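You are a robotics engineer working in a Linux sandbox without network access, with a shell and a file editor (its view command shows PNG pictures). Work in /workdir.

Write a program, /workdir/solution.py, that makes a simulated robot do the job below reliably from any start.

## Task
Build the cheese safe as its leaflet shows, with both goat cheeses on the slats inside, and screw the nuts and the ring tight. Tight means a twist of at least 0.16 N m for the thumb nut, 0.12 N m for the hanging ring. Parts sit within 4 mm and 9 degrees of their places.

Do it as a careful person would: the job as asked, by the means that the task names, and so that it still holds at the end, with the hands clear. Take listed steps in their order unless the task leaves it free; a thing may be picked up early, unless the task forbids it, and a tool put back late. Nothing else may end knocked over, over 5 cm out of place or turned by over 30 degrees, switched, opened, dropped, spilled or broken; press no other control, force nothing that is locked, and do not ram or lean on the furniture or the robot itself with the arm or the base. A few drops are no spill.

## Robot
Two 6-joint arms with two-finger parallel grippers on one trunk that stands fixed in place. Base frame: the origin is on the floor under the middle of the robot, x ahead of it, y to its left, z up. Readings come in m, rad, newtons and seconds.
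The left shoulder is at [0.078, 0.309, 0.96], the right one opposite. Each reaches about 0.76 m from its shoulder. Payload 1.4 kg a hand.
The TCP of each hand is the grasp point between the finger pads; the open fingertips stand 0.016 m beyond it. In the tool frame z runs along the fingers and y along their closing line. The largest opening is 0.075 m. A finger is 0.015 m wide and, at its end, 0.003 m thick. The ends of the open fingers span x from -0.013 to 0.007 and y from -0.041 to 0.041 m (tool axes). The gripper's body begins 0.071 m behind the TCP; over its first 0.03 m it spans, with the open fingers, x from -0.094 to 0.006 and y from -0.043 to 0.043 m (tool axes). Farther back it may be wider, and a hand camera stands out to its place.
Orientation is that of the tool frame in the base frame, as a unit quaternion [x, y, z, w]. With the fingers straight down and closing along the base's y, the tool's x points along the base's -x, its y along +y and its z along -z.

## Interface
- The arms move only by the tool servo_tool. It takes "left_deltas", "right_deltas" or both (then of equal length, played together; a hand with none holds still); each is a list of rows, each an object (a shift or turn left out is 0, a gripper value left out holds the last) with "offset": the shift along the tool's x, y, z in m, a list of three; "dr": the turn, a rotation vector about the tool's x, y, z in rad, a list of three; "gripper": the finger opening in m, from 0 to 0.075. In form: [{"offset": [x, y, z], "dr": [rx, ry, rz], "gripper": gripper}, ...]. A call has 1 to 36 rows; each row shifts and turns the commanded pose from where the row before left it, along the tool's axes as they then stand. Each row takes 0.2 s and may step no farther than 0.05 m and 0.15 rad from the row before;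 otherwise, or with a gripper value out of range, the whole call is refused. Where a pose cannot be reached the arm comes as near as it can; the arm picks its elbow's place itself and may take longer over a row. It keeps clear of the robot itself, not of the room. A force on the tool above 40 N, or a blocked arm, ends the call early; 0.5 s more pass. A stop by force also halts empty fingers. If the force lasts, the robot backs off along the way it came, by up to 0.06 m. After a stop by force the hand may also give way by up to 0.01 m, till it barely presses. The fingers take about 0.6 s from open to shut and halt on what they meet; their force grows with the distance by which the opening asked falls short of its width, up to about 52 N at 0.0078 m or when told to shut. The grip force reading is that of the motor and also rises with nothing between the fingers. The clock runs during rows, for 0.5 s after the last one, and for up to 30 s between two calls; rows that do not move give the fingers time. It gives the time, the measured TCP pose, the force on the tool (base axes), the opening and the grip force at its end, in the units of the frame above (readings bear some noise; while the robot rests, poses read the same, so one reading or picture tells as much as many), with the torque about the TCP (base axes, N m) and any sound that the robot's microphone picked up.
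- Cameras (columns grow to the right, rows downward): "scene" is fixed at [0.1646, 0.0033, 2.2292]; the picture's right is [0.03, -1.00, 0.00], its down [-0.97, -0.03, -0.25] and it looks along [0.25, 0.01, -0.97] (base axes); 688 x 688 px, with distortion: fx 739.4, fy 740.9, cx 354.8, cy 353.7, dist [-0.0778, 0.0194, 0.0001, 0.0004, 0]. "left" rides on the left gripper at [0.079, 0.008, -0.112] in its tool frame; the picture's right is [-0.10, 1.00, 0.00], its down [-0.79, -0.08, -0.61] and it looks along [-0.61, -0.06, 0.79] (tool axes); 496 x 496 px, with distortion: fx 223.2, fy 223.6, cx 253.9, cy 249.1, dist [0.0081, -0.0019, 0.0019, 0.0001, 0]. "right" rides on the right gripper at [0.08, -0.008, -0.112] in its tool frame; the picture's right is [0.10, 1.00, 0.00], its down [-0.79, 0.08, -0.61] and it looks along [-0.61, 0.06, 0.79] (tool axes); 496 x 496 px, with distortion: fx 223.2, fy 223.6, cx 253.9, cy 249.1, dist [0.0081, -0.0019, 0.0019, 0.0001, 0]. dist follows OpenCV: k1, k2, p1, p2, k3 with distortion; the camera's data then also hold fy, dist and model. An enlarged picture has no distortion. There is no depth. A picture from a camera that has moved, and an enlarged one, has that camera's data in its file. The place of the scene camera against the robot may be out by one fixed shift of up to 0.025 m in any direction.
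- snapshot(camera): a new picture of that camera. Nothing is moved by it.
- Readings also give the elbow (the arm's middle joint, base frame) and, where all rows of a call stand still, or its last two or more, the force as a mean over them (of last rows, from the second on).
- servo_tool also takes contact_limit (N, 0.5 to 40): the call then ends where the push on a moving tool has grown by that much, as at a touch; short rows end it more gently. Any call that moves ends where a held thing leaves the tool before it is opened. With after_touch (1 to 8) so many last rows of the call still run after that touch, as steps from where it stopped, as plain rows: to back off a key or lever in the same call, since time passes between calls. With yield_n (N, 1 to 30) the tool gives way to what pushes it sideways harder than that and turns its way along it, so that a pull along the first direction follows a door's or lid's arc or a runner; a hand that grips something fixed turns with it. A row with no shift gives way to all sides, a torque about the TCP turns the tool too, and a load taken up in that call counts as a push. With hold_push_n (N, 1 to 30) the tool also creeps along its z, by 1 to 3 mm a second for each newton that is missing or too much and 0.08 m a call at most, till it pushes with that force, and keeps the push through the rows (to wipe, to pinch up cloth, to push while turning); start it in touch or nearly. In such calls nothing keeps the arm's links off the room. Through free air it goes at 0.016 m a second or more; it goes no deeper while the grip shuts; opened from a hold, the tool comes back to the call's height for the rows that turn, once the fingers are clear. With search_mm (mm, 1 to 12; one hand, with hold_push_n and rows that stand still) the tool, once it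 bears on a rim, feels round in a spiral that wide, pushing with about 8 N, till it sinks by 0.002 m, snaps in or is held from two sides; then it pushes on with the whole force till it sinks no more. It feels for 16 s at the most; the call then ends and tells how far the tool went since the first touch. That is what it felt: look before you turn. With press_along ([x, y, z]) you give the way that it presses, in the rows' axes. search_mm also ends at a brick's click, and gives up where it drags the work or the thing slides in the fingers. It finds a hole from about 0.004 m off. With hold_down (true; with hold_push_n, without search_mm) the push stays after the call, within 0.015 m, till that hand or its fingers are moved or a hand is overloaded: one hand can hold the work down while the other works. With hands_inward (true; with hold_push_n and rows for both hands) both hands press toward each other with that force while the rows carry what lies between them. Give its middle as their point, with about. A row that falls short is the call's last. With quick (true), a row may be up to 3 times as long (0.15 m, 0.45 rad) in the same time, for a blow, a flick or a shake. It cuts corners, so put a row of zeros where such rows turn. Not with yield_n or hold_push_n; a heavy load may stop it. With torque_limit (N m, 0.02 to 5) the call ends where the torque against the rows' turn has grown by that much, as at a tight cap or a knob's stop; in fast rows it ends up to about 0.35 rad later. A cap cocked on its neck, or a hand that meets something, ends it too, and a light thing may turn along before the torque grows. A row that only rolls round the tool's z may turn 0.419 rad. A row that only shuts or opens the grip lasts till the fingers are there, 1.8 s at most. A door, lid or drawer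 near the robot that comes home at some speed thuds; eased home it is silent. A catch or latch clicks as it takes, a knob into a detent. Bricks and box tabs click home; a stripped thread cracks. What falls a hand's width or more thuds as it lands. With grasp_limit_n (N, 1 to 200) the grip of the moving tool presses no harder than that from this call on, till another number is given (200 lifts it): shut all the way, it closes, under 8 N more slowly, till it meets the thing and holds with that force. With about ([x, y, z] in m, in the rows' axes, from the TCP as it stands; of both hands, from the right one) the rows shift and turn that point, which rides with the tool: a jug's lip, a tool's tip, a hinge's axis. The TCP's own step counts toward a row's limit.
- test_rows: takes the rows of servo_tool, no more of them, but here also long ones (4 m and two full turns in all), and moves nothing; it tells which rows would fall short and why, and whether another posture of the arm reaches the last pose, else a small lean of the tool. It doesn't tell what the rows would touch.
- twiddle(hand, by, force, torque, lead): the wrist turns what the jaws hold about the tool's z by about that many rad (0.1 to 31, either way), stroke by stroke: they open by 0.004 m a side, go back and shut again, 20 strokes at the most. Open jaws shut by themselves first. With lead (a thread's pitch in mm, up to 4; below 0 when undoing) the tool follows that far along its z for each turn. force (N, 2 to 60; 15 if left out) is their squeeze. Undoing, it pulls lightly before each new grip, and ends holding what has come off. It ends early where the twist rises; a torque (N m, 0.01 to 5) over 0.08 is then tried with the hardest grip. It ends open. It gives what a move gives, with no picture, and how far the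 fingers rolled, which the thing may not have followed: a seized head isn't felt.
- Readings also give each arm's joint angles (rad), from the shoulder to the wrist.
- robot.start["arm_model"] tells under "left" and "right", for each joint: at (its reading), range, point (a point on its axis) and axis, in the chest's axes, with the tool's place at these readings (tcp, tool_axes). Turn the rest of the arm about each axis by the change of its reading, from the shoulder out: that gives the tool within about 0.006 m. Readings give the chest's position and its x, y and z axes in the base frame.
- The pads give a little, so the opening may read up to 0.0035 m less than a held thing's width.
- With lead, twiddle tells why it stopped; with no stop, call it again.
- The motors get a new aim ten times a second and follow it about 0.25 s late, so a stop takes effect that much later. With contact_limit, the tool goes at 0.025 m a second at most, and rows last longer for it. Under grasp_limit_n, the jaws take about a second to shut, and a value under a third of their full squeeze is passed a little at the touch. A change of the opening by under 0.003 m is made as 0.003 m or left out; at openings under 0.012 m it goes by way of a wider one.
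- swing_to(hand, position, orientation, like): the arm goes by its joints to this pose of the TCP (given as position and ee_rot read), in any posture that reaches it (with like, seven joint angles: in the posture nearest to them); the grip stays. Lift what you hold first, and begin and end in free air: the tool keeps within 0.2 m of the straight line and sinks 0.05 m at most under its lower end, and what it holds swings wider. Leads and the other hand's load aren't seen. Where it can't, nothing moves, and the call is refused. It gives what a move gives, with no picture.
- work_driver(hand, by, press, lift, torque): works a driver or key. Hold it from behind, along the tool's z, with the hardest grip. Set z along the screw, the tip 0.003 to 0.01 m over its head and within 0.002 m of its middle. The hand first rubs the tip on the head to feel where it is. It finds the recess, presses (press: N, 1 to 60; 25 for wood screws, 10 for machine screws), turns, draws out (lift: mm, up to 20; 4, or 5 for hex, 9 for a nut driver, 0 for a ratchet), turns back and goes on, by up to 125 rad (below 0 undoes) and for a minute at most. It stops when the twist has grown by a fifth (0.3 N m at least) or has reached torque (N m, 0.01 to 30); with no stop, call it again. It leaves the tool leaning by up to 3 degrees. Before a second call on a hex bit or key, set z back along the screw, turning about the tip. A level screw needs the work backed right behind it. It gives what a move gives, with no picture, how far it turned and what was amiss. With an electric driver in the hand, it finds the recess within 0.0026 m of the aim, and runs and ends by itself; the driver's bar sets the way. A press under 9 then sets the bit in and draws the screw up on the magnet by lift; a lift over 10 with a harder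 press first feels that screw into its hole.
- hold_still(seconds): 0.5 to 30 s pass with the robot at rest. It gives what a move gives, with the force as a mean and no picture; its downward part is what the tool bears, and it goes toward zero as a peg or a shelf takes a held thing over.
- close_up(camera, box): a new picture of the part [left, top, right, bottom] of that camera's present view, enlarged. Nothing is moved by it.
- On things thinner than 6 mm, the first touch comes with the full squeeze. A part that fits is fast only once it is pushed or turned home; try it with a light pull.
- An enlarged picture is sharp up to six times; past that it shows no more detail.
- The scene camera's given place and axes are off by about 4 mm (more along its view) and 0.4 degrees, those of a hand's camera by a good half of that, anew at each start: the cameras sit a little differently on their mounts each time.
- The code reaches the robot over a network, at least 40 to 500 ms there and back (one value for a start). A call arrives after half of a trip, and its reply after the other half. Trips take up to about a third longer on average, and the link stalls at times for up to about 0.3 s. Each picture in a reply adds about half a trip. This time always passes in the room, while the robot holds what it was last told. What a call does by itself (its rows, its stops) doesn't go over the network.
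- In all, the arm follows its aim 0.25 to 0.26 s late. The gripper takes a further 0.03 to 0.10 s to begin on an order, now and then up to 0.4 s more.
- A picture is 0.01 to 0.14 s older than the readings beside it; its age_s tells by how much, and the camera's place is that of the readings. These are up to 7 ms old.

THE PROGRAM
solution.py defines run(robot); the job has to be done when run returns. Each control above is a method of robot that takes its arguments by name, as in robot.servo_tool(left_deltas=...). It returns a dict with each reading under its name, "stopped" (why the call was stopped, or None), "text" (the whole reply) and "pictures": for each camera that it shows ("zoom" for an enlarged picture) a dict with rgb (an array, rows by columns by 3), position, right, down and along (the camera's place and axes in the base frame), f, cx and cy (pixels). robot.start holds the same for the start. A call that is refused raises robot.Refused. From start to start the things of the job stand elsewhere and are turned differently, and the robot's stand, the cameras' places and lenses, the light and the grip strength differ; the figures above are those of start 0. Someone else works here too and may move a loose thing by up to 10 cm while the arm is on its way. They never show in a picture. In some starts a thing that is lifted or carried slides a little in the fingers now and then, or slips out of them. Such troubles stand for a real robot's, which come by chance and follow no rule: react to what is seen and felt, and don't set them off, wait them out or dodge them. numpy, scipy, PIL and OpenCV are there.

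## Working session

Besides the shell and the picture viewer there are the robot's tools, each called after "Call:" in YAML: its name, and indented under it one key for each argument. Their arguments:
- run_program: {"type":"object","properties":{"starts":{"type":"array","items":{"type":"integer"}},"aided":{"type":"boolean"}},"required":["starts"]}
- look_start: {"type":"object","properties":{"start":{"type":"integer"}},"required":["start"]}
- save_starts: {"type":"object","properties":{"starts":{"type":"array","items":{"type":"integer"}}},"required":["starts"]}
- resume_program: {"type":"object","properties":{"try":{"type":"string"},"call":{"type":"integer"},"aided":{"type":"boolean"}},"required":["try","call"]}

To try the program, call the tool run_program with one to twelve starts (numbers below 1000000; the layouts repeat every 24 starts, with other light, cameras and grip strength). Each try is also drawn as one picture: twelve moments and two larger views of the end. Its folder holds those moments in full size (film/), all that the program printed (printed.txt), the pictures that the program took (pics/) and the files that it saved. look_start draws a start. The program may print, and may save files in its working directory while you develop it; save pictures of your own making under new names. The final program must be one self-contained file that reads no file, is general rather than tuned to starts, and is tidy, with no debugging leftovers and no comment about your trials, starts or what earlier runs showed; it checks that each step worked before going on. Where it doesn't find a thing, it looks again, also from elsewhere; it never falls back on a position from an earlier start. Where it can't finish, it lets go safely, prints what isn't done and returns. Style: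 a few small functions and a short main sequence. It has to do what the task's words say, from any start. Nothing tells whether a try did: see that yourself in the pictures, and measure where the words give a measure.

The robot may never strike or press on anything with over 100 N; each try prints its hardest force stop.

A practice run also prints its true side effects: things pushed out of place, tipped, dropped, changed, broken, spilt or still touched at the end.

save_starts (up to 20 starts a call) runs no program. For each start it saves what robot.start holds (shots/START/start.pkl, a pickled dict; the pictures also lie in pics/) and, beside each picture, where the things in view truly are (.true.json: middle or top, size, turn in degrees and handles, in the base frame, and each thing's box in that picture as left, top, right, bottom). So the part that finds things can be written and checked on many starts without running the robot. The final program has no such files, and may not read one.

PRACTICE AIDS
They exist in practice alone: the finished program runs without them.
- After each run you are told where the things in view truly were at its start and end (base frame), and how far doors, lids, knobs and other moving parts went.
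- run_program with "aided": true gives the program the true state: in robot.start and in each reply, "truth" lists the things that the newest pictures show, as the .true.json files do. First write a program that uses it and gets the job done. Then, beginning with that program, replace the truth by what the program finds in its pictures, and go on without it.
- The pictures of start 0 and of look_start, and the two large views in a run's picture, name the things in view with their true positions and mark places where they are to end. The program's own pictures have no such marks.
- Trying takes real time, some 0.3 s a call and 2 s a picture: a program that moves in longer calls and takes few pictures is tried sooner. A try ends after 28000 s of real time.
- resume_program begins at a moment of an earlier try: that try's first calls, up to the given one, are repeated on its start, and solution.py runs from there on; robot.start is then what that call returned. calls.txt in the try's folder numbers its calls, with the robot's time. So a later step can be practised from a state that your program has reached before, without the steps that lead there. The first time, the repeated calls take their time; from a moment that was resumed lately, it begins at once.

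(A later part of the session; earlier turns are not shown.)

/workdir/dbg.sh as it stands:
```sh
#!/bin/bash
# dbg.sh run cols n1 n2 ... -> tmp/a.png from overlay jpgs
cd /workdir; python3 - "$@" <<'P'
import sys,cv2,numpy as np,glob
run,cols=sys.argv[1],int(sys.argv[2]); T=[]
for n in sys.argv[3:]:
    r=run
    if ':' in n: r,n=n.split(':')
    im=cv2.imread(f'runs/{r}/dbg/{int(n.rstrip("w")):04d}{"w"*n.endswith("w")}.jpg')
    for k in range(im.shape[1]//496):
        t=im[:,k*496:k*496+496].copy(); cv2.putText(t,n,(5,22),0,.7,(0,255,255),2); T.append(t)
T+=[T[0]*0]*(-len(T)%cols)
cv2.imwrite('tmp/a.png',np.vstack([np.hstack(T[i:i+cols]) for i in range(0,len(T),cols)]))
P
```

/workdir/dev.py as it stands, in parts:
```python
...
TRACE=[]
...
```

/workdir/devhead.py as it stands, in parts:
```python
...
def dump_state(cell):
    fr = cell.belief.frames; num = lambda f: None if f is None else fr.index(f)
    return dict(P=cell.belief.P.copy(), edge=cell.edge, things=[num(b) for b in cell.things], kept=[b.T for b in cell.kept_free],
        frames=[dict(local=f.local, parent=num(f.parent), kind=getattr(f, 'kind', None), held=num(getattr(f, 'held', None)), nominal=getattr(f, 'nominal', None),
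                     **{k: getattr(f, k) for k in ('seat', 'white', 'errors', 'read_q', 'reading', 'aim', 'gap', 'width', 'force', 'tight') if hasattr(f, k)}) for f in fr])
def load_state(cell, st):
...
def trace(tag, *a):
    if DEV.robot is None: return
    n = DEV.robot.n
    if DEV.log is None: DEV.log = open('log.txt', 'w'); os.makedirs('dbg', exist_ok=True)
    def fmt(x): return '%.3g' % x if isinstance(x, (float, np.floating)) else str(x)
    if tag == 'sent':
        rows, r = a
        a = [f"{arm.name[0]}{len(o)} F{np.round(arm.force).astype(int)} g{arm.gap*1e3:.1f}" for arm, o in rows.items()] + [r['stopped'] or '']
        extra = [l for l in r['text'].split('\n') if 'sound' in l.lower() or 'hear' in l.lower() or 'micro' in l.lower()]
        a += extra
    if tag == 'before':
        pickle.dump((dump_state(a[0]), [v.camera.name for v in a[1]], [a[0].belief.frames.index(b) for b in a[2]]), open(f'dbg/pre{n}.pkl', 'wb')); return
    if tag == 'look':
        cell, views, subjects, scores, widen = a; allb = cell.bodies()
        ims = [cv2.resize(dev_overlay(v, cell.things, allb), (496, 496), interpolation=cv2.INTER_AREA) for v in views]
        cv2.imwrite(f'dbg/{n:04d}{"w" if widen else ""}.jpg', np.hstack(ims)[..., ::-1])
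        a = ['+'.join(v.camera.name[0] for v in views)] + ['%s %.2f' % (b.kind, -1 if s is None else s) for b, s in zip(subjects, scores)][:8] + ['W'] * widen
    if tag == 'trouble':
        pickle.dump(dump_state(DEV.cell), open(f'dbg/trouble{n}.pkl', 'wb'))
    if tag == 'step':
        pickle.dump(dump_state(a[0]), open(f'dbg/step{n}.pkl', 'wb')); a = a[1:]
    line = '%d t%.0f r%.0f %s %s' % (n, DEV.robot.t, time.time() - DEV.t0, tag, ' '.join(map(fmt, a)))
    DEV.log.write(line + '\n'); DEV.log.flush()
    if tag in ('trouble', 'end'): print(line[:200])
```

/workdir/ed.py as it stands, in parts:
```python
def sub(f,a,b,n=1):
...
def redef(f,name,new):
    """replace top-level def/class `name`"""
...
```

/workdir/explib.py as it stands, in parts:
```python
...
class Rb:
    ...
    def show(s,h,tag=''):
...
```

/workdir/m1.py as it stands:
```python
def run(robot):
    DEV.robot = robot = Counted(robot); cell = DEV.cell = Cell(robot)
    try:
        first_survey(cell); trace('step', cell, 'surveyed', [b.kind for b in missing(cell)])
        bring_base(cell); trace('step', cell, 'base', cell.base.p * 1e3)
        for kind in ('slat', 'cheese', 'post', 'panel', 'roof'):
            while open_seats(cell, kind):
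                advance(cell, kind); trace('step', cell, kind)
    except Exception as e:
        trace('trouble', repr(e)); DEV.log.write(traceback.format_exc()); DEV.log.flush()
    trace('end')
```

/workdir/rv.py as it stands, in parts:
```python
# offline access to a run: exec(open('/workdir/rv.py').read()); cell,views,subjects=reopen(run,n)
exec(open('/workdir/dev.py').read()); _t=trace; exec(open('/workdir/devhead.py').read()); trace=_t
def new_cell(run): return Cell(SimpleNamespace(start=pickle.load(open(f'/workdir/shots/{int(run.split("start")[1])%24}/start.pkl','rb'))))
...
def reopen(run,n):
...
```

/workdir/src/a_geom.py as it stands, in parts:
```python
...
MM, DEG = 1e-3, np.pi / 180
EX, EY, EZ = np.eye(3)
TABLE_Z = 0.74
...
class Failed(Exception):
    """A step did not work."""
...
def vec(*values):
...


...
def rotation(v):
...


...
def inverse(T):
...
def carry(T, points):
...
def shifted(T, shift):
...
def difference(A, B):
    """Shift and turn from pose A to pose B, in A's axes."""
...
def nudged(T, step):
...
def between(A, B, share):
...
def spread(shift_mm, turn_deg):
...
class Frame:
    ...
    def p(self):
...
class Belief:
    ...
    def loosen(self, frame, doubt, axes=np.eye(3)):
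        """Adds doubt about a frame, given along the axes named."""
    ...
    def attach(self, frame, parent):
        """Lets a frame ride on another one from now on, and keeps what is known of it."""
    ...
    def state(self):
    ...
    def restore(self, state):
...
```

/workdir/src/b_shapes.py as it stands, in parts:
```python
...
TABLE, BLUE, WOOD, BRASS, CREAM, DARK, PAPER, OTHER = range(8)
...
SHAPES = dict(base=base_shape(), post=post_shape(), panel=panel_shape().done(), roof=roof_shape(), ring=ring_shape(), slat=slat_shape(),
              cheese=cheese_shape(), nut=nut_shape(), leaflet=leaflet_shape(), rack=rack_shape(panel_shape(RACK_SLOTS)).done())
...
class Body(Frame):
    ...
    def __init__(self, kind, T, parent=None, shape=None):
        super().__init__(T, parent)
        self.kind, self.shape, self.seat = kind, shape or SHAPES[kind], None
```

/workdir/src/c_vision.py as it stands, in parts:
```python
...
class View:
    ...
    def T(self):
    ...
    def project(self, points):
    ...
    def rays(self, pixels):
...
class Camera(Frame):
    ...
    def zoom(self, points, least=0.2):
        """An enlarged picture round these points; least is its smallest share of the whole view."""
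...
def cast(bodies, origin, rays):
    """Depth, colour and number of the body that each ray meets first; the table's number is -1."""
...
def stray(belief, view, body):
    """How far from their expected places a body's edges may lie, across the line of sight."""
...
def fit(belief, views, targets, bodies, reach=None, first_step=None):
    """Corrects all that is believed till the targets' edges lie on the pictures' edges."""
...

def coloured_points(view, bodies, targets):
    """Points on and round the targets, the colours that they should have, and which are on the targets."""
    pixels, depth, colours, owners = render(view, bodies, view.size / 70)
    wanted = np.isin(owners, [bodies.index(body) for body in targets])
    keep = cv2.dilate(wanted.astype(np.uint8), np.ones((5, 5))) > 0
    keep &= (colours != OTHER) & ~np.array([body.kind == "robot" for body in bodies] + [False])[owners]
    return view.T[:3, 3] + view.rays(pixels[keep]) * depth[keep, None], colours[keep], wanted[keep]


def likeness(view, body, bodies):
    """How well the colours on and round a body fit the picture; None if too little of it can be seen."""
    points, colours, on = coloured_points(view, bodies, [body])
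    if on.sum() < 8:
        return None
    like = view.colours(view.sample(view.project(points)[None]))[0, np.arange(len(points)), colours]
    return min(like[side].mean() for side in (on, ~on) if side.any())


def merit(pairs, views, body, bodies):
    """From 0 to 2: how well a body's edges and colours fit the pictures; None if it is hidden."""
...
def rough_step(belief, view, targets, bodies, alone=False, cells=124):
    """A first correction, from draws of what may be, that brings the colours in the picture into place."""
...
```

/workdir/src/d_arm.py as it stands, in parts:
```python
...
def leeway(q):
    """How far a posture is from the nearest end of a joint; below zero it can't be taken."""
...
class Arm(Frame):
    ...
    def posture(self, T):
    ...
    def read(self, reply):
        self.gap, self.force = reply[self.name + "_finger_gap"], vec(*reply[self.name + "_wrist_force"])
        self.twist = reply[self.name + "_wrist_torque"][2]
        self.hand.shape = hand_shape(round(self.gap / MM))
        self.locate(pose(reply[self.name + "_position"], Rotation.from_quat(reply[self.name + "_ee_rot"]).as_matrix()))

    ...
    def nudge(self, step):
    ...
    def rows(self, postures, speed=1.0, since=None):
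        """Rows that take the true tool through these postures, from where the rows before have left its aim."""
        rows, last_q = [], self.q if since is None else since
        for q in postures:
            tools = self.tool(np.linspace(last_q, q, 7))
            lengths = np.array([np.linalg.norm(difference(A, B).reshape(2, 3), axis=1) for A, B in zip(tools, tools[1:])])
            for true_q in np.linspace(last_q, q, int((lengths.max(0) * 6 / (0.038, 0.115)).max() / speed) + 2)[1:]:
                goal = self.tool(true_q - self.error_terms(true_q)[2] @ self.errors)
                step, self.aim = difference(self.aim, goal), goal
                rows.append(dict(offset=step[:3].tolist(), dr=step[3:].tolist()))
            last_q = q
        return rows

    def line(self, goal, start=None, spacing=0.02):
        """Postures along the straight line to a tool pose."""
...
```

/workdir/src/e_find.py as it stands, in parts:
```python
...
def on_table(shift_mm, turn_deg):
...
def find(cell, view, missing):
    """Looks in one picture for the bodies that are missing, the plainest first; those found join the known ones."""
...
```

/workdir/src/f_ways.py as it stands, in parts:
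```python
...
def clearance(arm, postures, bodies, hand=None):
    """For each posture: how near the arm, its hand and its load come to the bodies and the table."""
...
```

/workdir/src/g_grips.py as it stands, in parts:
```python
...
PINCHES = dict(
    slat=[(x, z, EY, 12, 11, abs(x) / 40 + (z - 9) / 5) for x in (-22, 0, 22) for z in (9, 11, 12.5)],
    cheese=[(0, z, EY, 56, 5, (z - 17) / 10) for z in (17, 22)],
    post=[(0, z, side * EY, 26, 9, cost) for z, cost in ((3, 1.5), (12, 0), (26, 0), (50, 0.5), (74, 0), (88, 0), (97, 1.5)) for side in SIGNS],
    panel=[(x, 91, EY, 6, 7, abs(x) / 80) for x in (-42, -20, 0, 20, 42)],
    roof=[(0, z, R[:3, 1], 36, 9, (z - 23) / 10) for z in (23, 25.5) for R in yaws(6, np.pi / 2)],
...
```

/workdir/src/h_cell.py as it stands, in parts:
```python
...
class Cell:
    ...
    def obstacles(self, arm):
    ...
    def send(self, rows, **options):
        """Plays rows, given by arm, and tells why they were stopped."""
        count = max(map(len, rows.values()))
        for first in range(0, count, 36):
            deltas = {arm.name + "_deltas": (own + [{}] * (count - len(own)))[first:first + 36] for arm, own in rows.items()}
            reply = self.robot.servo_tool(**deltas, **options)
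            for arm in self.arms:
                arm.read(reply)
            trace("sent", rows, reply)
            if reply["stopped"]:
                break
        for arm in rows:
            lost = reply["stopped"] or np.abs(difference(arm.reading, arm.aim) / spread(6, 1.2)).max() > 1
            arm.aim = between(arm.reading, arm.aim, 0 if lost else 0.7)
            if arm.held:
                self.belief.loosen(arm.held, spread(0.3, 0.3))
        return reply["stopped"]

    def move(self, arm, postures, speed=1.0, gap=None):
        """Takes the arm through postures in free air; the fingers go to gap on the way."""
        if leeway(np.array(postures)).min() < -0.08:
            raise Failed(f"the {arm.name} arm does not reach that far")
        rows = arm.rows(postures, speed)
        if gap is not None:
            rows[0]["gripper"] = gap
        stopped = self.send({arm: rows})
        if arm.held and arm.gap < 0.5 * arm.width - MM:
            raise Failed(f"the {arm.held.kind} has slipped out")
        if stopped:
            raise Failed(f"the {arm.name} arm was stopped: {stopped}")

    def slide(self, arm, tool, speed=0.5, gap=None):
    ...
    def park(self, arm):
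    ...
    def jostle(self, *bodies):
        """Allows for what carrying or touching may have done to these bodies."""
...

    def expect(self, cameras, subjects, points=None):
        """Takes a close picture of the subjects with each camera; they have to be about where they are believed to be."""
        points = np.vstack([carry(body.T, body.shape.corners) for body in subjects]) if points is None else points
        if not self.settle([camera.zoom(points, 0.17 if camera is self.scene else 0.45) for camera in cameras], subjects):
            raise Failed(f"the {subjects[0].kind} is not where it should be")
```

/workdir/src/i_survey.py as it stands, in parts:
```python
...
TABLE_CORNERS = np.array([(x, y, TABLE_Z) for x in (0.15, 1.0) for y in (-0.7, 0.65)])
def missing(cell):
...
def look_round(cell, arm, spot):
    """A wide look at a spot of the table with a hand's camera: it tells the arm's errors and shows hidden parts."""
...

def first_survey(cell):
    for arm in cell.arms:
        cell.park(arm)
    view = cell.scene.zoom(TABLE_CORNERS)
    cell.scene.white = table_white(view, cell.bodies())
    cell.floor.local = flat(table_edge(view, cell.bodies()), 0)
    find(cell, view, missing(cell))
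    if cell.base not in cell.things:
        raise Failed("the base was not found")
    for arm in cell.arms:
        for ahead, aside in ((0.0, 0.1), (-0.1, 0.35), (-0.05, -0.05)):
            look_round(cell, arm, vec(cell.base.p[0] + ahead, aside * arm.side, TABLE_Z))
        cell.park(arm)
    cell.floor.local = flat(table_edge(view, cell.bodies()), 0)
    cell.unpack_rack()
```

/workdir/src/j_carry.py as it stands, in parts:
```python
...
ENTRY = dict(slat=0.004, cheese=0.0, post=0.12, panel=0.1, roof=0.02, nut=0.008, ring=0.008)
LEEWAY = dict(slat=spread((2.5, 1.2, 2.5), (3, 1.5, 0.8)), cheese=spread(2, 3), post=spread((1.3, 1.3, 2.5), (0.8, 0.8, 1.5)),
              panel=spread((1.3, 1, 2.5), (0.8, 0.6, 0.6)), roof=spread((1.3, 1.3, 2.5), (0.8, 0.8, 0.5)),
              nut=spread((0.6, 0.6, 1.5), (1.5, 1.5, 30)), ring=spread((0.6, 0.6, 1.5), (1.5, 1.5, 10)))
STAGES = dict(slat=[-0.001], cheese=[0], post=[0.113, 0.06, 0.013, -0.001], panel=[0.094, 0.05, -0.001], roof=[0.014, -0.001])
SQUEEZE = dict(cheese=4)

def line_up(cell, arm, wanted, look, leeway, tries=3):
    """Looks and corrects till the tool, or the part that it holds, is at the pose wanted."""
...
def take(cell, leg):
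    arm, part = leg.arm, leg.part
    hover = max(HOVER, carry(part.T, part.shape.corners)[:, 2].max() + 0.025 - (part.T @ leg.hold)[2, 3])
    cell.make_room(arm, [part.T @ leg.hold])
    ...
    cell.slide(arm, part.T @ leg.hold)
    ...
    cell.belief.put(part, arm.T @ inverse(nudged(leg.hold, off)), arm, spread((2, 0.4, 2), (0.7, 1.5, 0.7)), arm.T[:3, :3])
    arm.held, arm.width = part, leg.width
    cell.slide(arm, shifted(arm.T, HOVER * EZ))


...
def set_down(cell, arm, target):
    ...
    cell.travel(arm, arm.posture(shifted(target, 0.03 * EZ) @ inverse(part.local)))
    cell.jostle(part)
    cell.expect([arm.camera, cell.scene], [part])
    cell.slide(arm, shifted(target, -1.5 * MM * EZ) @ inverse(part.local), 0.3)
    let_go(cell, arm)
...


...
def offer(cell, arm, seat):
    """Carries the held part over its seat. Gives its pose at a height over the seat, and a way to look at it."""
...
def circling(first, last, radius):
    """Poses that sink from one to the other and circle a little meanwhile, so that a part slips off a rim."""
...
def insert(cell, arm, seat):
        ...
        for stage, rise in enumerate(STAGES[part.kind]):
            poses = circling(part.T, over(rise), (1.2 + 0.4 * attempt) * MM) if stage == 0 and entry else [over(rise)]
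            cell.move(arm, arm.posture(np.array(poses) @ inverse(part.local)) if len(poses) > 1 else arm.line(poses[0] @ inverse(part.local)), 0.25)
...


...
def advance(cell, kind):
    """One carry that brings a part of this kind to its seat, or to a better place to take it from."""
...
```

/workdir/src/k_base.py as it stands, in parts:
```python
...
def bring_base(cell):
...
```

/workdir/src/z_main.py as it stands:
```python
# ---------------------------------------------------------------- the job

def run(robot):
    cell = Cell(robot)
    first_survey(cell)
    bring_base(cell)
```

View /workdir/tmp/a.png

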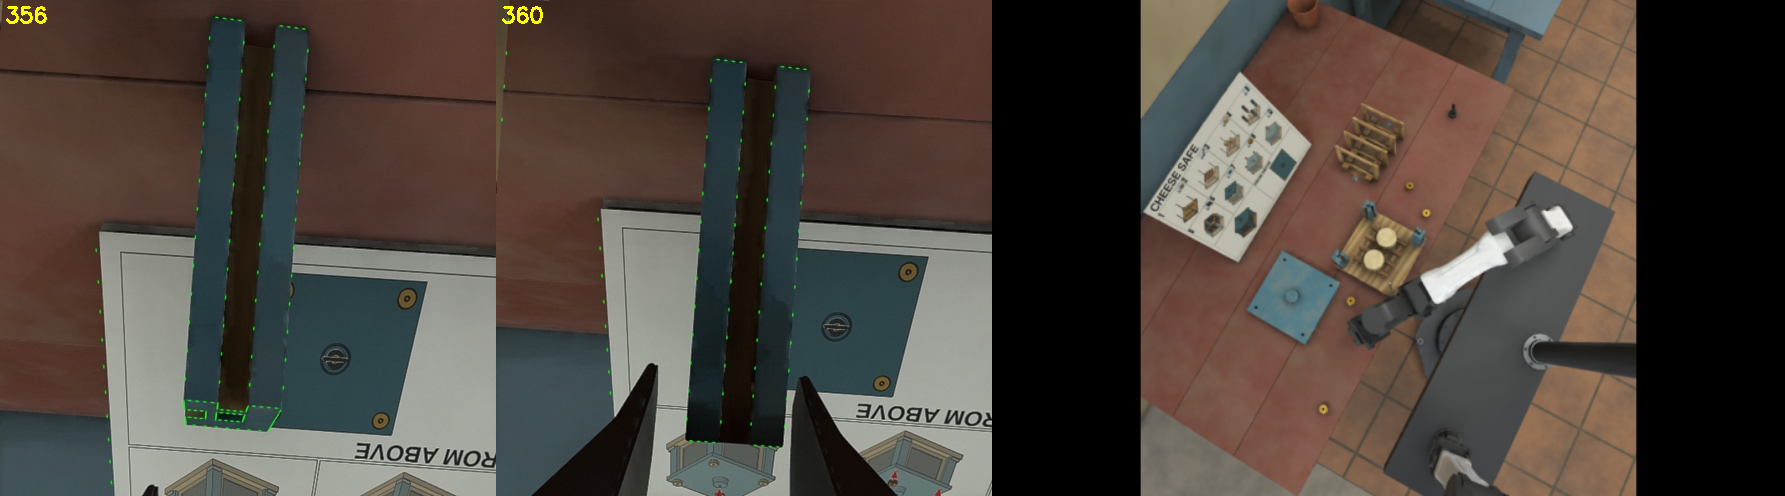

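```bash
cd /workdir; cat > tmp/e.py <<'E'
from ed import *
redef('c_vision.py','coloured_points','''
def coloured_points(view, bodies, targets):
    """Points on and round the targets, the colours that they should have, and which are on the targets."""
    corners = np.clip(view.project(np.vstack([carry(body.T, body.shape.corners) for body in targets])), 0, view.size)
    step = max(np.sqrt(np.prod(np.ptp(corners, axis=0))) / 45, 1.2)
    pixels, depth, colours, owners = render(view, bodies, step, corners.min(0) - 3 * step, corners.max(0) + 3 * step)
    wanted = np.isin(owners, [bodies.index(body) for body in targets])
    keep = cv2.dilate(wanted.astype(np.uint8), np.ones((7, 7))) > 0
    keep &= (colours != OTHER) & ~np.array([body.kind == "robot" for body in bodies] + [False])[owners]
    return view.T[:3, 3] + view.rays(pixels[keep]) * depth[keep, None], colours[keep], wanted[keep]
''')
redef('c_vision.py','render','''
def render(view, bodies, step, low=(0, 0), high=(np.inf, np.inf)):
    """Pixels on a grid, with the depth, colour and body that the models put there."""
    pixels = np.stack(np.meshgrid(*[np.arange(max(a, 0) + step / 2, min(b, view.size - 1), step) for a, b in zip(low, high)]), -1)
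    return (pixels, *(a.reshape(pixels.shape[:2]) for a in cast(bodies, view.T[:3, 3], view.rays(pixels))))
''')
sub('c_vision.py','if on.sum() < 8:','if on.sum() < 40:')
sub('b_shapes.py','self.kind, self.shape, self.seat = kind, shape or SHAPES[kind], None','self.kind, self.shape, self.seat, self.merit = kind, shape or SHAPES[kind], None, 2.0')
sub('d_arm.py','''                step, self.aim = difference(self.aim, goal), goal
                rows.append(dict(offset=step[:3].tolist(), dr=step[3:].tolist()))
''','''                step, self.aim = difference(self.aim, goal), goal
                count = int((np.linalg.norm(step.reshape(2, 3), axis=1) / (0.049, 0.148)).max()) + 1
                rows += [dict(offset=(step[:3] @ rotation(step[3:] * k / count) / count).tolist(), dr=(step[3:] / count).tolist()) for k in range(count)]
''')
sub('d_arm.py','(0.038, 0.115)','(0.04, 0.125)')
sub('d_arm.py','''vec(*reply[self.name + "_wrist_force"])''','''vec(*reply.get(self.name + "_mean force", reply[self.name + "_wrist_force"]))''')
sub('h_cell.py','''            lost = reply["stopped"] or np.abs(difference(arm.reading, arm.aim) / spread(6, 1.2)).max() > 1
            arm.aim = between(arm.reading, arm.aim, 0 if lost else 0.7)
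''','''            lag = difference(arm.aim, arm.reading)
            arm.aim = arm.reading if reply["stopped"] else nudged(arm.aim, 0.3 * np.clip(lag, -spread(2, 0.5), spread(2, 0.5)))
''')
sub('h_cell.py','''        rows = arm.rows(postures, speed)
        if gap''','''        rows = arm.rows(postures, speed) + [{}, {}]
        if gap''')
redef('h_cell.py','Cell.settle','''
    def refit(self, views, subjects, together):
        """Corrects what is believed by these pictures, and gives the merit of each subject that they show."""
        belief, bodies, step = self.belief, self.bodies(), np.zeros(len(self.belief.P))
        for group in [subjects] if together else [[body] for body in subjects]:
            if stray(belief, views[0], group[0]) > 10 * MM:
                rough = rough_step(belief, views[0], group, bodies)
                belief.nudge(rough)
                step += rough
        belief.nudge(-step)
        pairs = fit(belief, views, [body for body in self.things if body.kind != "leaflet"], bodies, first_step=step)
        scores = {body: merit(pairs, views, body, bodies) for body in subjects}
        trace("look", self, views, subjects, list(scores.values()), False)
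        return {body: score for body, score in scores.items() if score is not None}

    def settle(self, views, subjects, together=False):
        """Tells whether the subjects are about where they are believed to be, and learns from the pictures if so.
        Where one fits worse than it did, it is tried whether it has shifted, on the table or between the fingers."""
        belief, before = self.belief, self.belief.state()
        trace("before", self, views, subjects)
        start, scores = before, self.refit(views, subjects, together)
        for body in [body for body in scores if scores[body] < body.merit - 0.12 and not together]:
            best = belief.state()
            belief.restore(start)
            if body.parent in self.arms:
                belief.loosen(body, spread((7, 0.5, 7), (1.5, 7, 1.5)), body.parent.T[:3, :3])
            else:
                belief.loosen(body, on_table(8, 4) if body.seat is None else spread(3, 3))
            loosened, trial = belief.state(), self.refit(views, subjects, together)
            if trial.get(body, 0) > max(scores.get(body, 0) + 0.06, 1.15):
                start, scores = loosened, trial
                trace("shifted", body.kind)
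            else:
                belief.restore(best)
        if (np.median if together else min)(list(scores.values()) or [not together]) < 0.9:
            belief.restore(before)
            return False
        for body, score in scores.items():
            body.merit = score
        return True
''')
redef('h_cell.py','Cell.expect','''
    def expect(self, cameras, subjects, points=None):
        """Takes a close picture of the subjects with each camera; they have to be about where they are believed to be."""
        points = np.vstack([carry(body.T, body.shape.corners) for body in subjects]) if points is None else points
        for _ in range(2):
            if self.settle([camera.zoom(points, 0.17 if camera is self.scene else 0.45) for camera in cameras], subjects):
                return
        raise Failed(f"the {subjects[0].kind} is not where it should be")
''')
sub('j_carry.py','''    arm.held, arm.width = part, leg.width
''','''    arm.held, arm.width, part.merit = part, leg.width, 2.0
''')
sub('j_carry.py','''    cell.jostle(part)
    cameras =''','''    cell.jostle(part)
    part.merit = 2.0
    cameras =''')
redef('j_carry.py','insert','''
def lower(cell, arm, over, look, high, low, guided):
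    """One stretch of the way down. Where the part catches on a rim, it is lifted and lined up again."""
    part = arm.held
    for attempt in range(5):
        if attempt or high > ENTRY[part.kind]:
            cell.slide(arm, over(high) @ inverse(part.local))
            line_up(cell, arm, lambda: over(high), look, LEEWAY[part.kind], 3)
        if guided or attempt:
            cell.move(arm, arm.posture(np.array(circling(part.T, over(low), (1.2 + 0.4 * attempt) * MM)) @ inverse(part.local)))
        else:
            cell.slide(arm, over(low) @ inverse(part.local), 0.25)
        cell.jostle(part, cell.base)
        look()
        short = part.p[2] - over(max(low, 0))[2, 3]
        trace("lowered", part.kind, low, difference(over(low), part.T) / spread(1, 1), arm.force)
        if short < (1.5 * MM if part.kind == "slat" else 3 * MM if low <= 0 or arm.force[2] > 4 else 5 * MM):
            return
    raise Failed(f"the {part.kind} does not go in")


def insert(cell, arm, seat):
    """Lowers the held part into its seat."""
    over, look = offer(cell, arm, seat)
    for high, low, guided in STRETCHES[arm.held.kind]:
        lower(cell, arm, over, look, high * MM, low * MM, guided)
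''')
sub('j_carry.py','''STAGES = dict(slat=[-0.001], cheese=[0], post=[0.113, 0.06, 0.013, -0.001], panel=[0.094, 0.05, -0.001], roof=[0.014, -0.001])
''','''# The stretches of the way down (mm over the seat), and whether the part has to find an opening in them.
STRETCHES = dict(slat=[(8, -1, True)], cheese=[(5, 0, False)], post=[(124, 113, True), (113, 14, False), (14, 4, True), (4, -1, False)],
                 panel=[(104, 94, True), (94, 50, False), (50, -1, False)], roof=[(24, 13, True), (13, -1, False)])
''')
sub('j_carry.py','''        if stage''','''        if stage''',0) if False else None
sub('i_survey.py','''def first_survey(cell):''','''def search(cell, wanted):
    """Looks for missing things with the hands' cameras: where they last were, then all over the table."""
    spots = [body.p * (1, 1, 0) for body in wanted if body.p.any()] + [vec(x, y, 0) for y in (0.12, -0.12, 0.42, -0.42) for x in (0.38, 0.62)]
    for spot in spots:
        if any(body not in cell.things for body in wanted):
            look_round(cell, cell.arms[int(spot[1] < 0)], spot + TABLE_Z * EZ)
    for arm in cell.arms:
        cell.park(arm)


def take_stock(cell):
    """With the arms out of the way, checks that each thing is in its place and finds those that are not."""
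    for arm in cell.arms:
        cell.park(arm)
    for body in [cell.base] + [body for body in cell.things if body.kind in PINCHES and body.seat is None and body.parent is None]:
        if not cell.settle([cell.scene.zoom(carry(body.T, body.shape.corners), 0.17)], [body]):
            cell.things.remove(body)
            trace("gone", body.kind, body.p * 1e3)
    find(cell, cell.scene.zoom(TABLE_CORNERS), missing(cell))
    if missing(cell):
        search(cell, missing(cell))


def first_survey(cell):''')
open('/workdir/src/y_job.py','w').write('''# ---------------------------------------------------------------- the job

def recover(cell):
    """Frees the hands after a step that went wrong, and finds out anew where everything is."""
    for arm in cell.arms:
        if arm.held and arm.gap < 0.5 * arm.width - MM:
            part, arm.held = arm.held, None
            cell.belief.attach(part, None)
            cell.things.remove(part)
        if arm.held:
            raise Failed("still holding")
        if not arm.parked:
            cell.send({arm: [dict(gripper=min(arm.gap + 12 * MM, 0.075))]})
            rise_clear(cell, arm)
    take_stock(cell)


def rise_clear(cell, arm):
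    way = arm.line(shifted(arm.T, 0.06 * EZ))
    if clearance(arm, arm.q[None], cell.obstacles(arm))[0] < 0.01 and leeway(way).min() > 0:
        cell.move(arm, way, 0.5)


def persist(cell, step, *details):
    """Does a step; where it goes wrong, puts things in order and does it again."""
    for _ in range(5):
        try:
            return step(cell, *details)
        except Failed as trouble:
            trace("trouble", repr(trouble))
            recover(cell)
    raise Failed("gave up")


''')
sub('/workdir/devhead.py',"""f'dbg/{n:04d}{"w" if widen else ""}.jpg'""","""f'dbg/{n:04d}{"w" * os.path.exists(f"dbg/{n:04d}.jpg")}.jpg'""")
sub('/workdir/devhead.py',"('seat', 'white',","('seat', 'merit', 'white',")
sub('/workdir/m1.py',"bring_base(cell);","persist(cell, bring_base);")
sub('/workdir/m1.py',"advance(cell, kind);","persist(cell, advance, kind);")
E
python3 tmp/e.py; ./build.sh m1.py; cat > tmp/f6.py <<'E'
exec(open('/workdir/rv.py').read())
np.set_printoptions(precision=2,suppress=True,linewidth=200)
for run,n in (('013_start4',294),('013_start4',309),('013_start2',128),('013_start8',326),('013_start13',257),('013_start13',356)):
    cell,views,subs=reopen(run,n); T0=subs[0].local; TRACE.clear(); t=time.time()
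    print(run,n,cell.settle(views,subs),[np.round(x[4],2) if x[0]=='look' else x[0] for x in TRACE[1:]],difference(T0,subs[0].local)/spread(1,1),round(time.time()-t,1))
E
OMP_NUM_THREADS=1 python3 tmp/f6.py; cat tmp/t2.py
```

```text
built
013_start4 294 True [array([1.29, 1.48]), array([1.66, 1.54]), 'shifted', array([1.64, 1.59])] [ -0.74   1.03 -10.17   1.94  -0.17   0.56] 2.5
013_start4 309 True [array([1.41, 1.55]), array([1.67, 1.61]), 'shifted', array([1.67, 1.55])] [-0.41  1.92 -9.1   1.1   0.17 -0.22] 2.9
013_start2 128 False [array([0.23]), array([0.91])] [0. 0. 0. 0. 0. 0.] 0.6
013_start8 326 False [array([0.51]), array([1.03])] [-0.  0. -0.  0.  0.  0.] 0.7
013_start13 257 True [array([1.62, 1.59]), array([1.61, 1.6 ]), array([1.62, 1.6 ])] [ 0.03 -0.09 -0.11  0.02  0.    0.07] 2.0
013_start13 356 True [array([1.51]), array([1.55])] [ 0.01 -0.   -0.   -0.   -0.   -0.01] 0.6
exec(open('tmp/survey.py').read().split("if __name__")[0])
for n in map(int,sys.argv[1:]):
    rb,cell,parts,v,dt=survey(n)
    tb=truth_bodies(json.load(open(f'shots/{n}/pics/000_scene.true.json'))['things'])
    d=np.array([min([b.p-t.p for b in cell.things if b.kind==t.kind] or [np.ones(3)],key=np.linalg.norm) for t in tb if t.kind!='panel'])*1e3
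    m=np.median(d,0)
    print(n,'%.0fs'%dt,rb.n,'off',m.round(0),'worst %.0f'%np.abs(d-m).max(),'missing',[b.kind for b in parts if b not in cell.things],' '.join(f'{a[1][:2]}{int(b[2]*100)}/{int(a[2]*100)}' for a,b in zip(TRACE[::2],TRACE[1::2]) if a[2]<1.25),flush=True)
    pickle.dump([(b.kind,b.T) for b in cell.things]+[('edge',cell.edge),('off',m)],open(f'tmp/lay{n}.pkl','wb'))
    Image.fromarray(overlay(v,cell.things,None,1,cell.bodies(),True)).save(f'tmp/lay{n}.png')
```

Call:
run_program:
  starts: [2,4,8,13]

```text
start 2: the program ran to its end; ended at 1104 s after 566 calls; force stops 0; side effects: none; picture: runs/014_start2/film.png
truly, at the start (base frame, m): grooved post middle [0.45, -0.285, 0.79], turned 41.0 degrees; gauze panel middle [0.67, -0.195, 0.793], turned 0.0 degrees; oak slat middle [0.447, 0.432, 0.746], turned -121.0 degrees; grooved post middle [0.474, -0.059, 0.79], turned 144.0 degrees; gauze panel middle [0.67, -0.245, 0.793], turned 0.0 degrees; oak slat middle [0.456, 0.32, 0.746], turned 3.0 degrees; grooved post middle [0.4, -0.257, 0.79], turned -8.0 degrees; gauze panel middle [0.67, -0.295, 0.793], turned 0.0 degrees; oak slat middle [0.603, 0.169, 0.746], turned 86.0 degrees; grooved post middle [0.434, -0.352, 0.79], turned -10.0 degrees; gauze panel middle [0.67, -0.345, 0.793], turned 0.0 degrees; oak slat middle [0.424, 0.288, 0.746], turned -1.0 degrees; small goat cheese middle [0.47, 0.175, 0.757], turned -6.0 degrees; small goat cheese middle [0.459, 0.097, 0.757], turned 80.0 degrees; cheese safe roof middle [0.662, 0.32, 0.758], turned -179.0 degrees; thumb nut middle [0.515, -0.161, 0.747], turned 16.0 degrees
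truly, at the end (base frame, m): grooved post middle [0.414, 0.079, 0.81], turned -91.0 degrees; gauze panel middle [0.491, 0.079, 0.809], turned -1.0 degrees; oak slat middle [0.49, 0.018, 0.772], turned -91.0 degrees; grooved post middle [0.566, -0.079, 0.81], turned 90.0 degrees; oak slat middle [0.49, -0.05, 0.772], turned -91.0 degrees; grooved post middle [0.411, -0.076, 0.81], turned 0.0 degrees; gauze panel middle [0.567, -0.001, 0.809], turned 89.0 degrees; oak slat middle [0.491, -0.017, 0.772], turned 89.0 degrees; grooved post middle [0.568, 0.078, 0.81], turned -178.0 degrees; gauze panel middle [0.489, -0.077, 0.809], turned -1.0 degrees; oak slat middle [0.491, 0.05, 0.772], turned 89.0 degrees; small goat cheese middle [0.49, 0.035, 0.795], turned -126.0 degrees; small goat cheese middle [0.489, -0.03, 0.795], turned 150.0 degrees; cheese safe roof middle [0.49, 0.0, 0.878], turned 179.0 degrees; thumb nut middle [0.515, -0.161, 0.747], turned 16.0 degrees; thumb nut middle [0.439, -0.184, 0.747], turned 123.0 degrees
566 t1103 r756 end

start 4: the program ran to its end; ended at 947 s after 560 calls; force stops 0; side effects: wj panel0 is still touched; picture: runs/014_start4/film.png
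truly, at the start (base frame, m): grooved post middle [0.35, -0.21, 0.79], turned 177.0 degrees; gauze panel middle [0.62, -0.245, 0.793], turned 0.0 degrees; oak slat middle [0.448, 0.459, 0.746], turned 152.0 degrees; grooved post middle [0.501, -0.271, 0.79], turned 92.0 degrees; gauze panel middle [0.62, -0.295, 0.793], turned 0.0 degrees; oak slat middle [0.574, 0.42, 0.746], turned 156.0 degrees; grooved post middle [0.624, -0.528, 0.79], turned -23.0 degrees; gauze panel middle [0.62, -0.345, 0.793], turned 0.0 degrees; oak slat middle [0.345, 0.281, 0.746], turned -175.0 degrees; grooved post middle [0.435, -0.215, 0.79], turned 12.0 degrees; gauze panel middle [0.62, -0.395, 0.793], turned 0.0 degrees; oak slat middle [0.484, 0.288, 0.746], turned 166.0 degrees; small goat cheese middle [0.395, 0.102, 0.757], turned -108.0 degrees; small goat cheese middle [0.4, 0.008, 0.757], turned 104.0 degrees; cheese safe roof middle [0.638, 0.175, 0.758], turned -89.0 degrees; thumb nut middle [0.404, 0.19, 0.747], turned 17.0 degrees
truly, at the end (base frame, m): grooved post middle [0.524, 0.027, 0.81], turned -180.0 degrees; gauze panel middle [0.365, -0.064, 0.912], turned 89.0 degrees; oak slat middle [0.444, -0.032, 0.772], turned 90.0 degrees; grooved post middle [0.523, -0.128, 0.81], turned 89.0 degrees; gauze panel middle [0.445, -0.126, 0.809], turned 0.0 degrees; oak slat middle [0.446, 0.001, 0.772], turned 90.0 degrees; grooved post middle [0.368, 0.029, 0.81], turned -91.0 degrees; gauze panel middle [0.446, 0.027, 0.809], turned -1.0 degrees; oak slat middle [0.444, -0.1, 0.772], turned -90.0 degrees; grooved post middle [0.367, -0.126, 0.81], turned 0.0 degrees; gauze panel middle [0.522, -0.051, 0.809], turned 90.0 degrees; oak slat middle [0.445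, -0.067, 0.772], turned 90.0 degrees; small goat cheese middle [0.445, -0.018, 0.795], turned -62.0 degrees; small goat cheese middle [0.445, -0.084, 0.795], turned -140.0 degrees; cheese safe roof middle [0.638, 0.175, 0.758], turned -89.0 degrees; thumb nut middle [0.404, 0.19, 0.747], turned 17.0 degrees
559 t940 r707 trouble Failed('the panel is not where it should be')
560 t947 r709 trouble Failed('still holding')
560 t947 r709 end

start 8: the program ran to its end; ended at 840 s after 519 calls; force stops 0; side effects: none; picture: runs/014_start8/film.png
truly, at the start (base frame, m): grooved post middle [0.624, -0.188, 0.79], turned 175.0 degrees; gauze panel middle [0.62, -0.245, 0.793], turned 0.0 degrees; oak slat middle [0.357, 0.279, 0.746], turned 11.0 degrees; grooved post middle [0.5, -0.492, 0.79], turned 69.0 degrees; gauze panel middle [0.62, -0.295, 0.793], turned 0.0 degrees; oak slat middle [0.439, 0.467, 0.746], turned 97.0 degrees; grooved post middle [0.398, -0.162, 0.79], turned -144.0 degrees; gauze panel middle [0.62, -0.345, 0.793], turned 0.0 degrees; oak slat middle [0.502, 0.333, 0.746], turned -84.0 degrees; grooved post middle [0.387, -0.232, 0.79], turned 153.0 degrees; gauze panel middle [0.62, -0.395, 0.793], turned 0.0 degrees; oak slat middle [0.461, 0.392, 0.746], turned -111.0 degrees; small goat cheese middle [0.432, 0.229, 0.757], turned -156.0 degrees; small goat cheese middle [0.405, 0.028, 0.757], turned -111.0 degrees; cheese safe roof middle [0.592, 0.2, 0.758], turned -85.0 degrees; thumb nut middle [0.351, 0.184, 0.747], turned 164.0 degrees
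truly, at the end (base frame, m): grooved post middle [0.36, 0.026, 0.81], turned -89.0 degrees; gauze panel middle [0.438, -0.128, 0.809], turned 0.0 degrees; oak slat middle [0.437, -0.068, 0.772], turned 90.0 degrees; grooved post middle [0.361, -0.13, 0.81], turned 0.0 degrees; oak slat middle [0.437, -0.034, 0.772], turned 90.0 degrees; grooved post middle [0.515, -0.128, 0.81], turned 89.0 degrees; oak slat middle [0.438, -0.001, 0.772], turned -89.0 degrees; grooved post middle [0.515, 0.027, 0.81], turned -179.0 degrees; gauze panel middle [0.516, -0.05, 0.809], turned 90.0 degrees; oak slat middle [0.437, -0.101, 0.772], turned -89.0 degrees; small goat cheese middle [0.437, -0.016, 0.795], turned -172.0 degrees; small goat cheese middle [0.438, -0.084, 0.795], turned 99.0 degrees; cheese safe roof middle [0.438, -0.05, 0.879], turned -89.0 degrees; thumb nut middle [0.351, 0.184, 0.747], turned 164.0 degrees; thumb nut middle [0.518, -0.393, 0.747], turned -140.0 degrees; thumb nut middle [0.448, -0.198, 0.747], turned 154.0 degrees
519 t840 r647 end

start 13: the program ran to its end; ended at 1060 s after 556 calls; force stops 0; side effects: wj panel0 is still touched; picture: runs/014_start13/film.png
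truly, at the start (base frame, m): grooved post middle [0.43, -0.359, 0.79], turned -86.0 degrees; gauze panel middle [0.62, -0.245, 0.793], turned 0.0 degrees; oak slat middle [0.39, 0.494, 0.746], turned 42.0 degrees; grooved post middle [0.497, -0.326, 0.79], turned -170.0 degrees; gauze panel middle [0.62, -0.295, 0.793], turned 0.0 degrees; oak slat middle [0.435, 0.355, 0.746], turned -63.0 degrees; grooved post middle [0.724, -0.187, 0.79], turned 176.0 degrees; gauze panel middle [0.62, -0.345, 0.793], turned 0.0 degrees; oak slat middle [0.525, 0.378, 0.746], turned -171.0 degrees; grooved post middle [0.59, -0.493, 0.79], turned 52.0 degrees; gauze panel middle [0.62, -0.395, 0.793], turned 0.0 degrees; oak slat middle [0.357, 0.245, 0.746], turned -2.0 degrees; small goat cheese middle [0.417, 0.179, 0.757], turned 167.0 degrees; small goat cheese middle [0.373, -0.052, 0.757], turned 85.0 degrees; cheese safe roof middle [0.597, 0.177, 0.758], turned 0.0 degrees; thumb nut middle [0.418, 0.037, 0.747], turned 156.0 degrees
truly, at the end (base frame, m): grooved post middle [0.378, -0.123, 0.81], turned 2.0 degrees; gauze panel middle [0.531, -0.037, 0.908], turned 93.0 degrees; oak slat middle [0.453, -0.059, 0.772], turned 92.0 degrees; grooved post middle [0.528, 0.038, 0.81], turned 93.0 degrees; gauze panel middle [0.62, -0.295, 0.793], turned 0.0 degrees; oak slat middle [0.452, -0.027, 0.772], turned -88.0 degrees; grooved post middle [0.373, 0.033, 0.81], turned -87.0 degrees; gauze panel middle [0.62, -0.345, 0.793], turned 0.0 degrees; oak slat middle [0.454, -0.094, 0.772], turned 92.0 degrees; grooved post middle [0.533, -0.119, 0.81], turned 91.0 degrees; gauze panel middle [0.62, -0.395, 0.793], turned 0.0 degrees; oak slat middle [0.45, 0.006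, 0.772], turned 92.0 degrees; small goat cheese middle [0.451, -0.007, 0.795], turned 160.0 degrees; small goat cheese middle [0.454, -0.077, 0.795], turned -156.0 degrees; cheese safe roof middle [0.597, 0.177, 0.758], turned 0.0 degrees; thumb nut middle [0.366, -0.3, 0.747], turned 29.0 degrees
80 t175 r116 trouble Failed('the ring is not where it should be')
223 t431 r283 trouble Failed('the slat is not where it should be')
555 t1057 r724 trouble Failed('the panel does not go in')
556 t1060 r725 trouble Failed('still holding')
556 t1060 r725 end
```

```bash
cd /workdir; awk '$1>=540' runs/014_start4/log.txt | grep -v "^ " | cut -c1-130 | head -32; echo; awk '($1>=76 && $1<=80)||($1>=218 && $1<=223)' runs/014_start13/log.txt | cut -c1-130; grep -h -E "shifted|gone|leg post" runs/014_start13/log.txt; grep -c shifted runs/014_*/log.txt;  grep -h "lowered" runs/014_start{2,4,8}/log.txt | awk '{print $5,$6}' | sort | uniq -c
```

```text
540 t918 r673 look r+l panel 1.23 base 1.38
540 t918 r674 look r+l panel 1.50 base 1.39
540 t918 r674 shifted panel
540 t918 r674 line up [ 9.6  2.1  0.7  0.6 -4.2  0.2]
541 t922 r677 sent r4 F[2 1 5] g5.1 
542 t924 r678 sent r3 F[0 1 7] g5.1 
544 t924 r680 look r+l panel 1.01 base 1.32
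544 t924 r682 look r+l panel 1.07 base 1.32
544 t924 r682 line up [-7.   1.4 -3.3  0.1  1.3 -0.5]
545 t928 r685 sent r3 F[2 2 6] g5.1 
547 t928 r687 look r+l panel 1.05 base 1.32
547 t928 r687 line up [-8.   1.4 -2.9  0.2  1.7 -0.4]
548 t930 r688 sent r3 F[1 3 6] g5.1 
550 t930 r690 look r+l panel 1.04 base 1.32
550 t930 r690 line up [-8.   1.3 -2.9  0.2  1.7 -0.4]
551 t933 r692 sent r3 F[0 1 3] g5.1 
552 t937 r695 sent r16 F[-2  1  4] g5.1 
554 t937 r698 look r+l panel 1.01 base 1.31
554 t937 r698 lowered panel 0.094 [12.7 -0.7  8.5  0.2 -4.   0.7] [-1.7  1.4  4.4]
555 t940 r700 sent r4 F[ 1  0 -1] g5.1 
557 t940 r702 look r+l panel 0.83 base 1.33
557 t940 r703 look r+l panel 0.98 base 1.30
559 t940 r706 look r+l panel 0.82 base 1.35
559 t940 r707 look r+l panel 0.95 base 1.36
559 t940 r707 trouble Failed('the panel is not where it should be')
560 t947 r709 sent l1 F[ 0 -1  0] g49.1 
560 t947 r709 trouble Failed('still holding')
Traceback (most recent call last):
<run_path>.Failed: the panel is not where it should be
During handling of the above exception, another exception occurred:
Traceback (most recent call last):
<run_path>.Failed: still holding

76 t171 r112 sent r6 F[-4  2 10] g24.8 
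77 t173 r113 sent r1 F[-4 -1 10] g36.0 
78 t175 r113 sent r5 F[ 0  0 -1] g36.7 
79 t175 r114 look r ring 0.57
79 t175 r115 look r ring 0.84
80 t175 r115 look r ring 0.62
80 t175 r116 look r ring 0.81
80 t175 r116 trouble Failed('the ring is not where it should be')
218 t419 r277 sent l4 F[ 1  0 -2] g22.8 
219 t419 r277 look l slat 1.75 base 1.55
219 t419 r277 seated slat [-0.2 -0.3 -0.1  0.2  0.   0. ]
219 t419 r277 step slat
219 t419 r278 leg slat left 1 5.4 pitch 30 30
220 t426 r279 sent r26 F[ 0  0 -1] g22.4 
221 t431 r281 sent l17 F[-4  1  0] g26.9 
222 t431 r282 look l slat 0.11
222 t431 r282 look l slat 0.49
223 t431 r283 look l slat 0.10
223 t431 r283 look l slat 0.49
223 t431 r283 trouble Failed('the slat is not where it should be')
53 t120 r81 shifted nut
55 t123 r82 shifted nut
75 t168 r111 shifted ring
120 t231 r162 shifted base
234 t440 r294 gone slat [519.5 383.1 739.5]
291 t566 r370 shifted cheese
307 t592 r389 leg post right 1 3.3 pitch 30 30
345 t666 r438 leg post right 2 7 pitch 52 52
361 t701 r459 leg post left 1 3.5 pitch 53 52
398 t780 r521 leg post right 1 3.2 pitch 23 22
432 t841 r573 leg post right 2 6.9 pitch 52 52
449 t877 r593 leg post left 1 3.2 pitch 22 22
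491 t958 r645 shifted panel
runs/014_start13/log.txt:6
runs/014_start2/log.txt:8
runs/014_start4/log.txt:3
runs/014_start8/log.txt:6
      6 cheese 0
     11 panel -0.001
     11 panel 0.05
     12 panel 0.094
     12 post -0.001
     12 post 0.004
     12 post 0.014
     12 post 0.113
      2 roof -0.001
      2 roof 0.013
     14 slat -0.001
```

```bash
cd /workdir; awk '$1>=528 && $1<=540' runs/014_start4/log.txt | cut -c1-130; ./dbg.sh 014_start4 4 540w 547 014_start13:75w 014_start13:79 014_start13:349
```

```text
528 t899 r654 sent r5 F[1 0 1] g21.3 
529 t899 r655 look r panel 1.68
529 t899 r655 line up [ 0.4  0.2  2.6 -0.   0.  -0.1]
530 t900 r655 sent r3 F[-3 -1  0] g21.3 
531 t900 r656 look r panel 1.65
531 t900 r656 line up [-0.3 -0.3  0.9 -0.   0.  -0.1]
532 t902 r657 sent r2 F[0 0 1] g5.1 
533 t904 r657 sent r5 F[ 0  0 -1] g5.1 
534 t909 r660 sent r19 F[1 0 6] g5.1 
535 t913 r664 sent l17 F[ 0 -2  1] g37.0 
537 t913 r666 look r+l panel 1.45 base 1.38
537 t913 r667 look r+l panel 1.49 base 1.38
537 t913 r667 line up [ 9.3  2.8  0.6  0.7 -3.8  0.7]
538 t918 r670 sent r4 F[2 0 6] g5.1 
540 t918 r673 look r+l panel 1.23 base 1.38
540 t918 r674 look r+l panel 1.50 base 1.39
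540 t918 r674 shifted panel
540 t918 r674 line up [ 9.6  2.1  0.7  0.6 -4.2  0.2]
```

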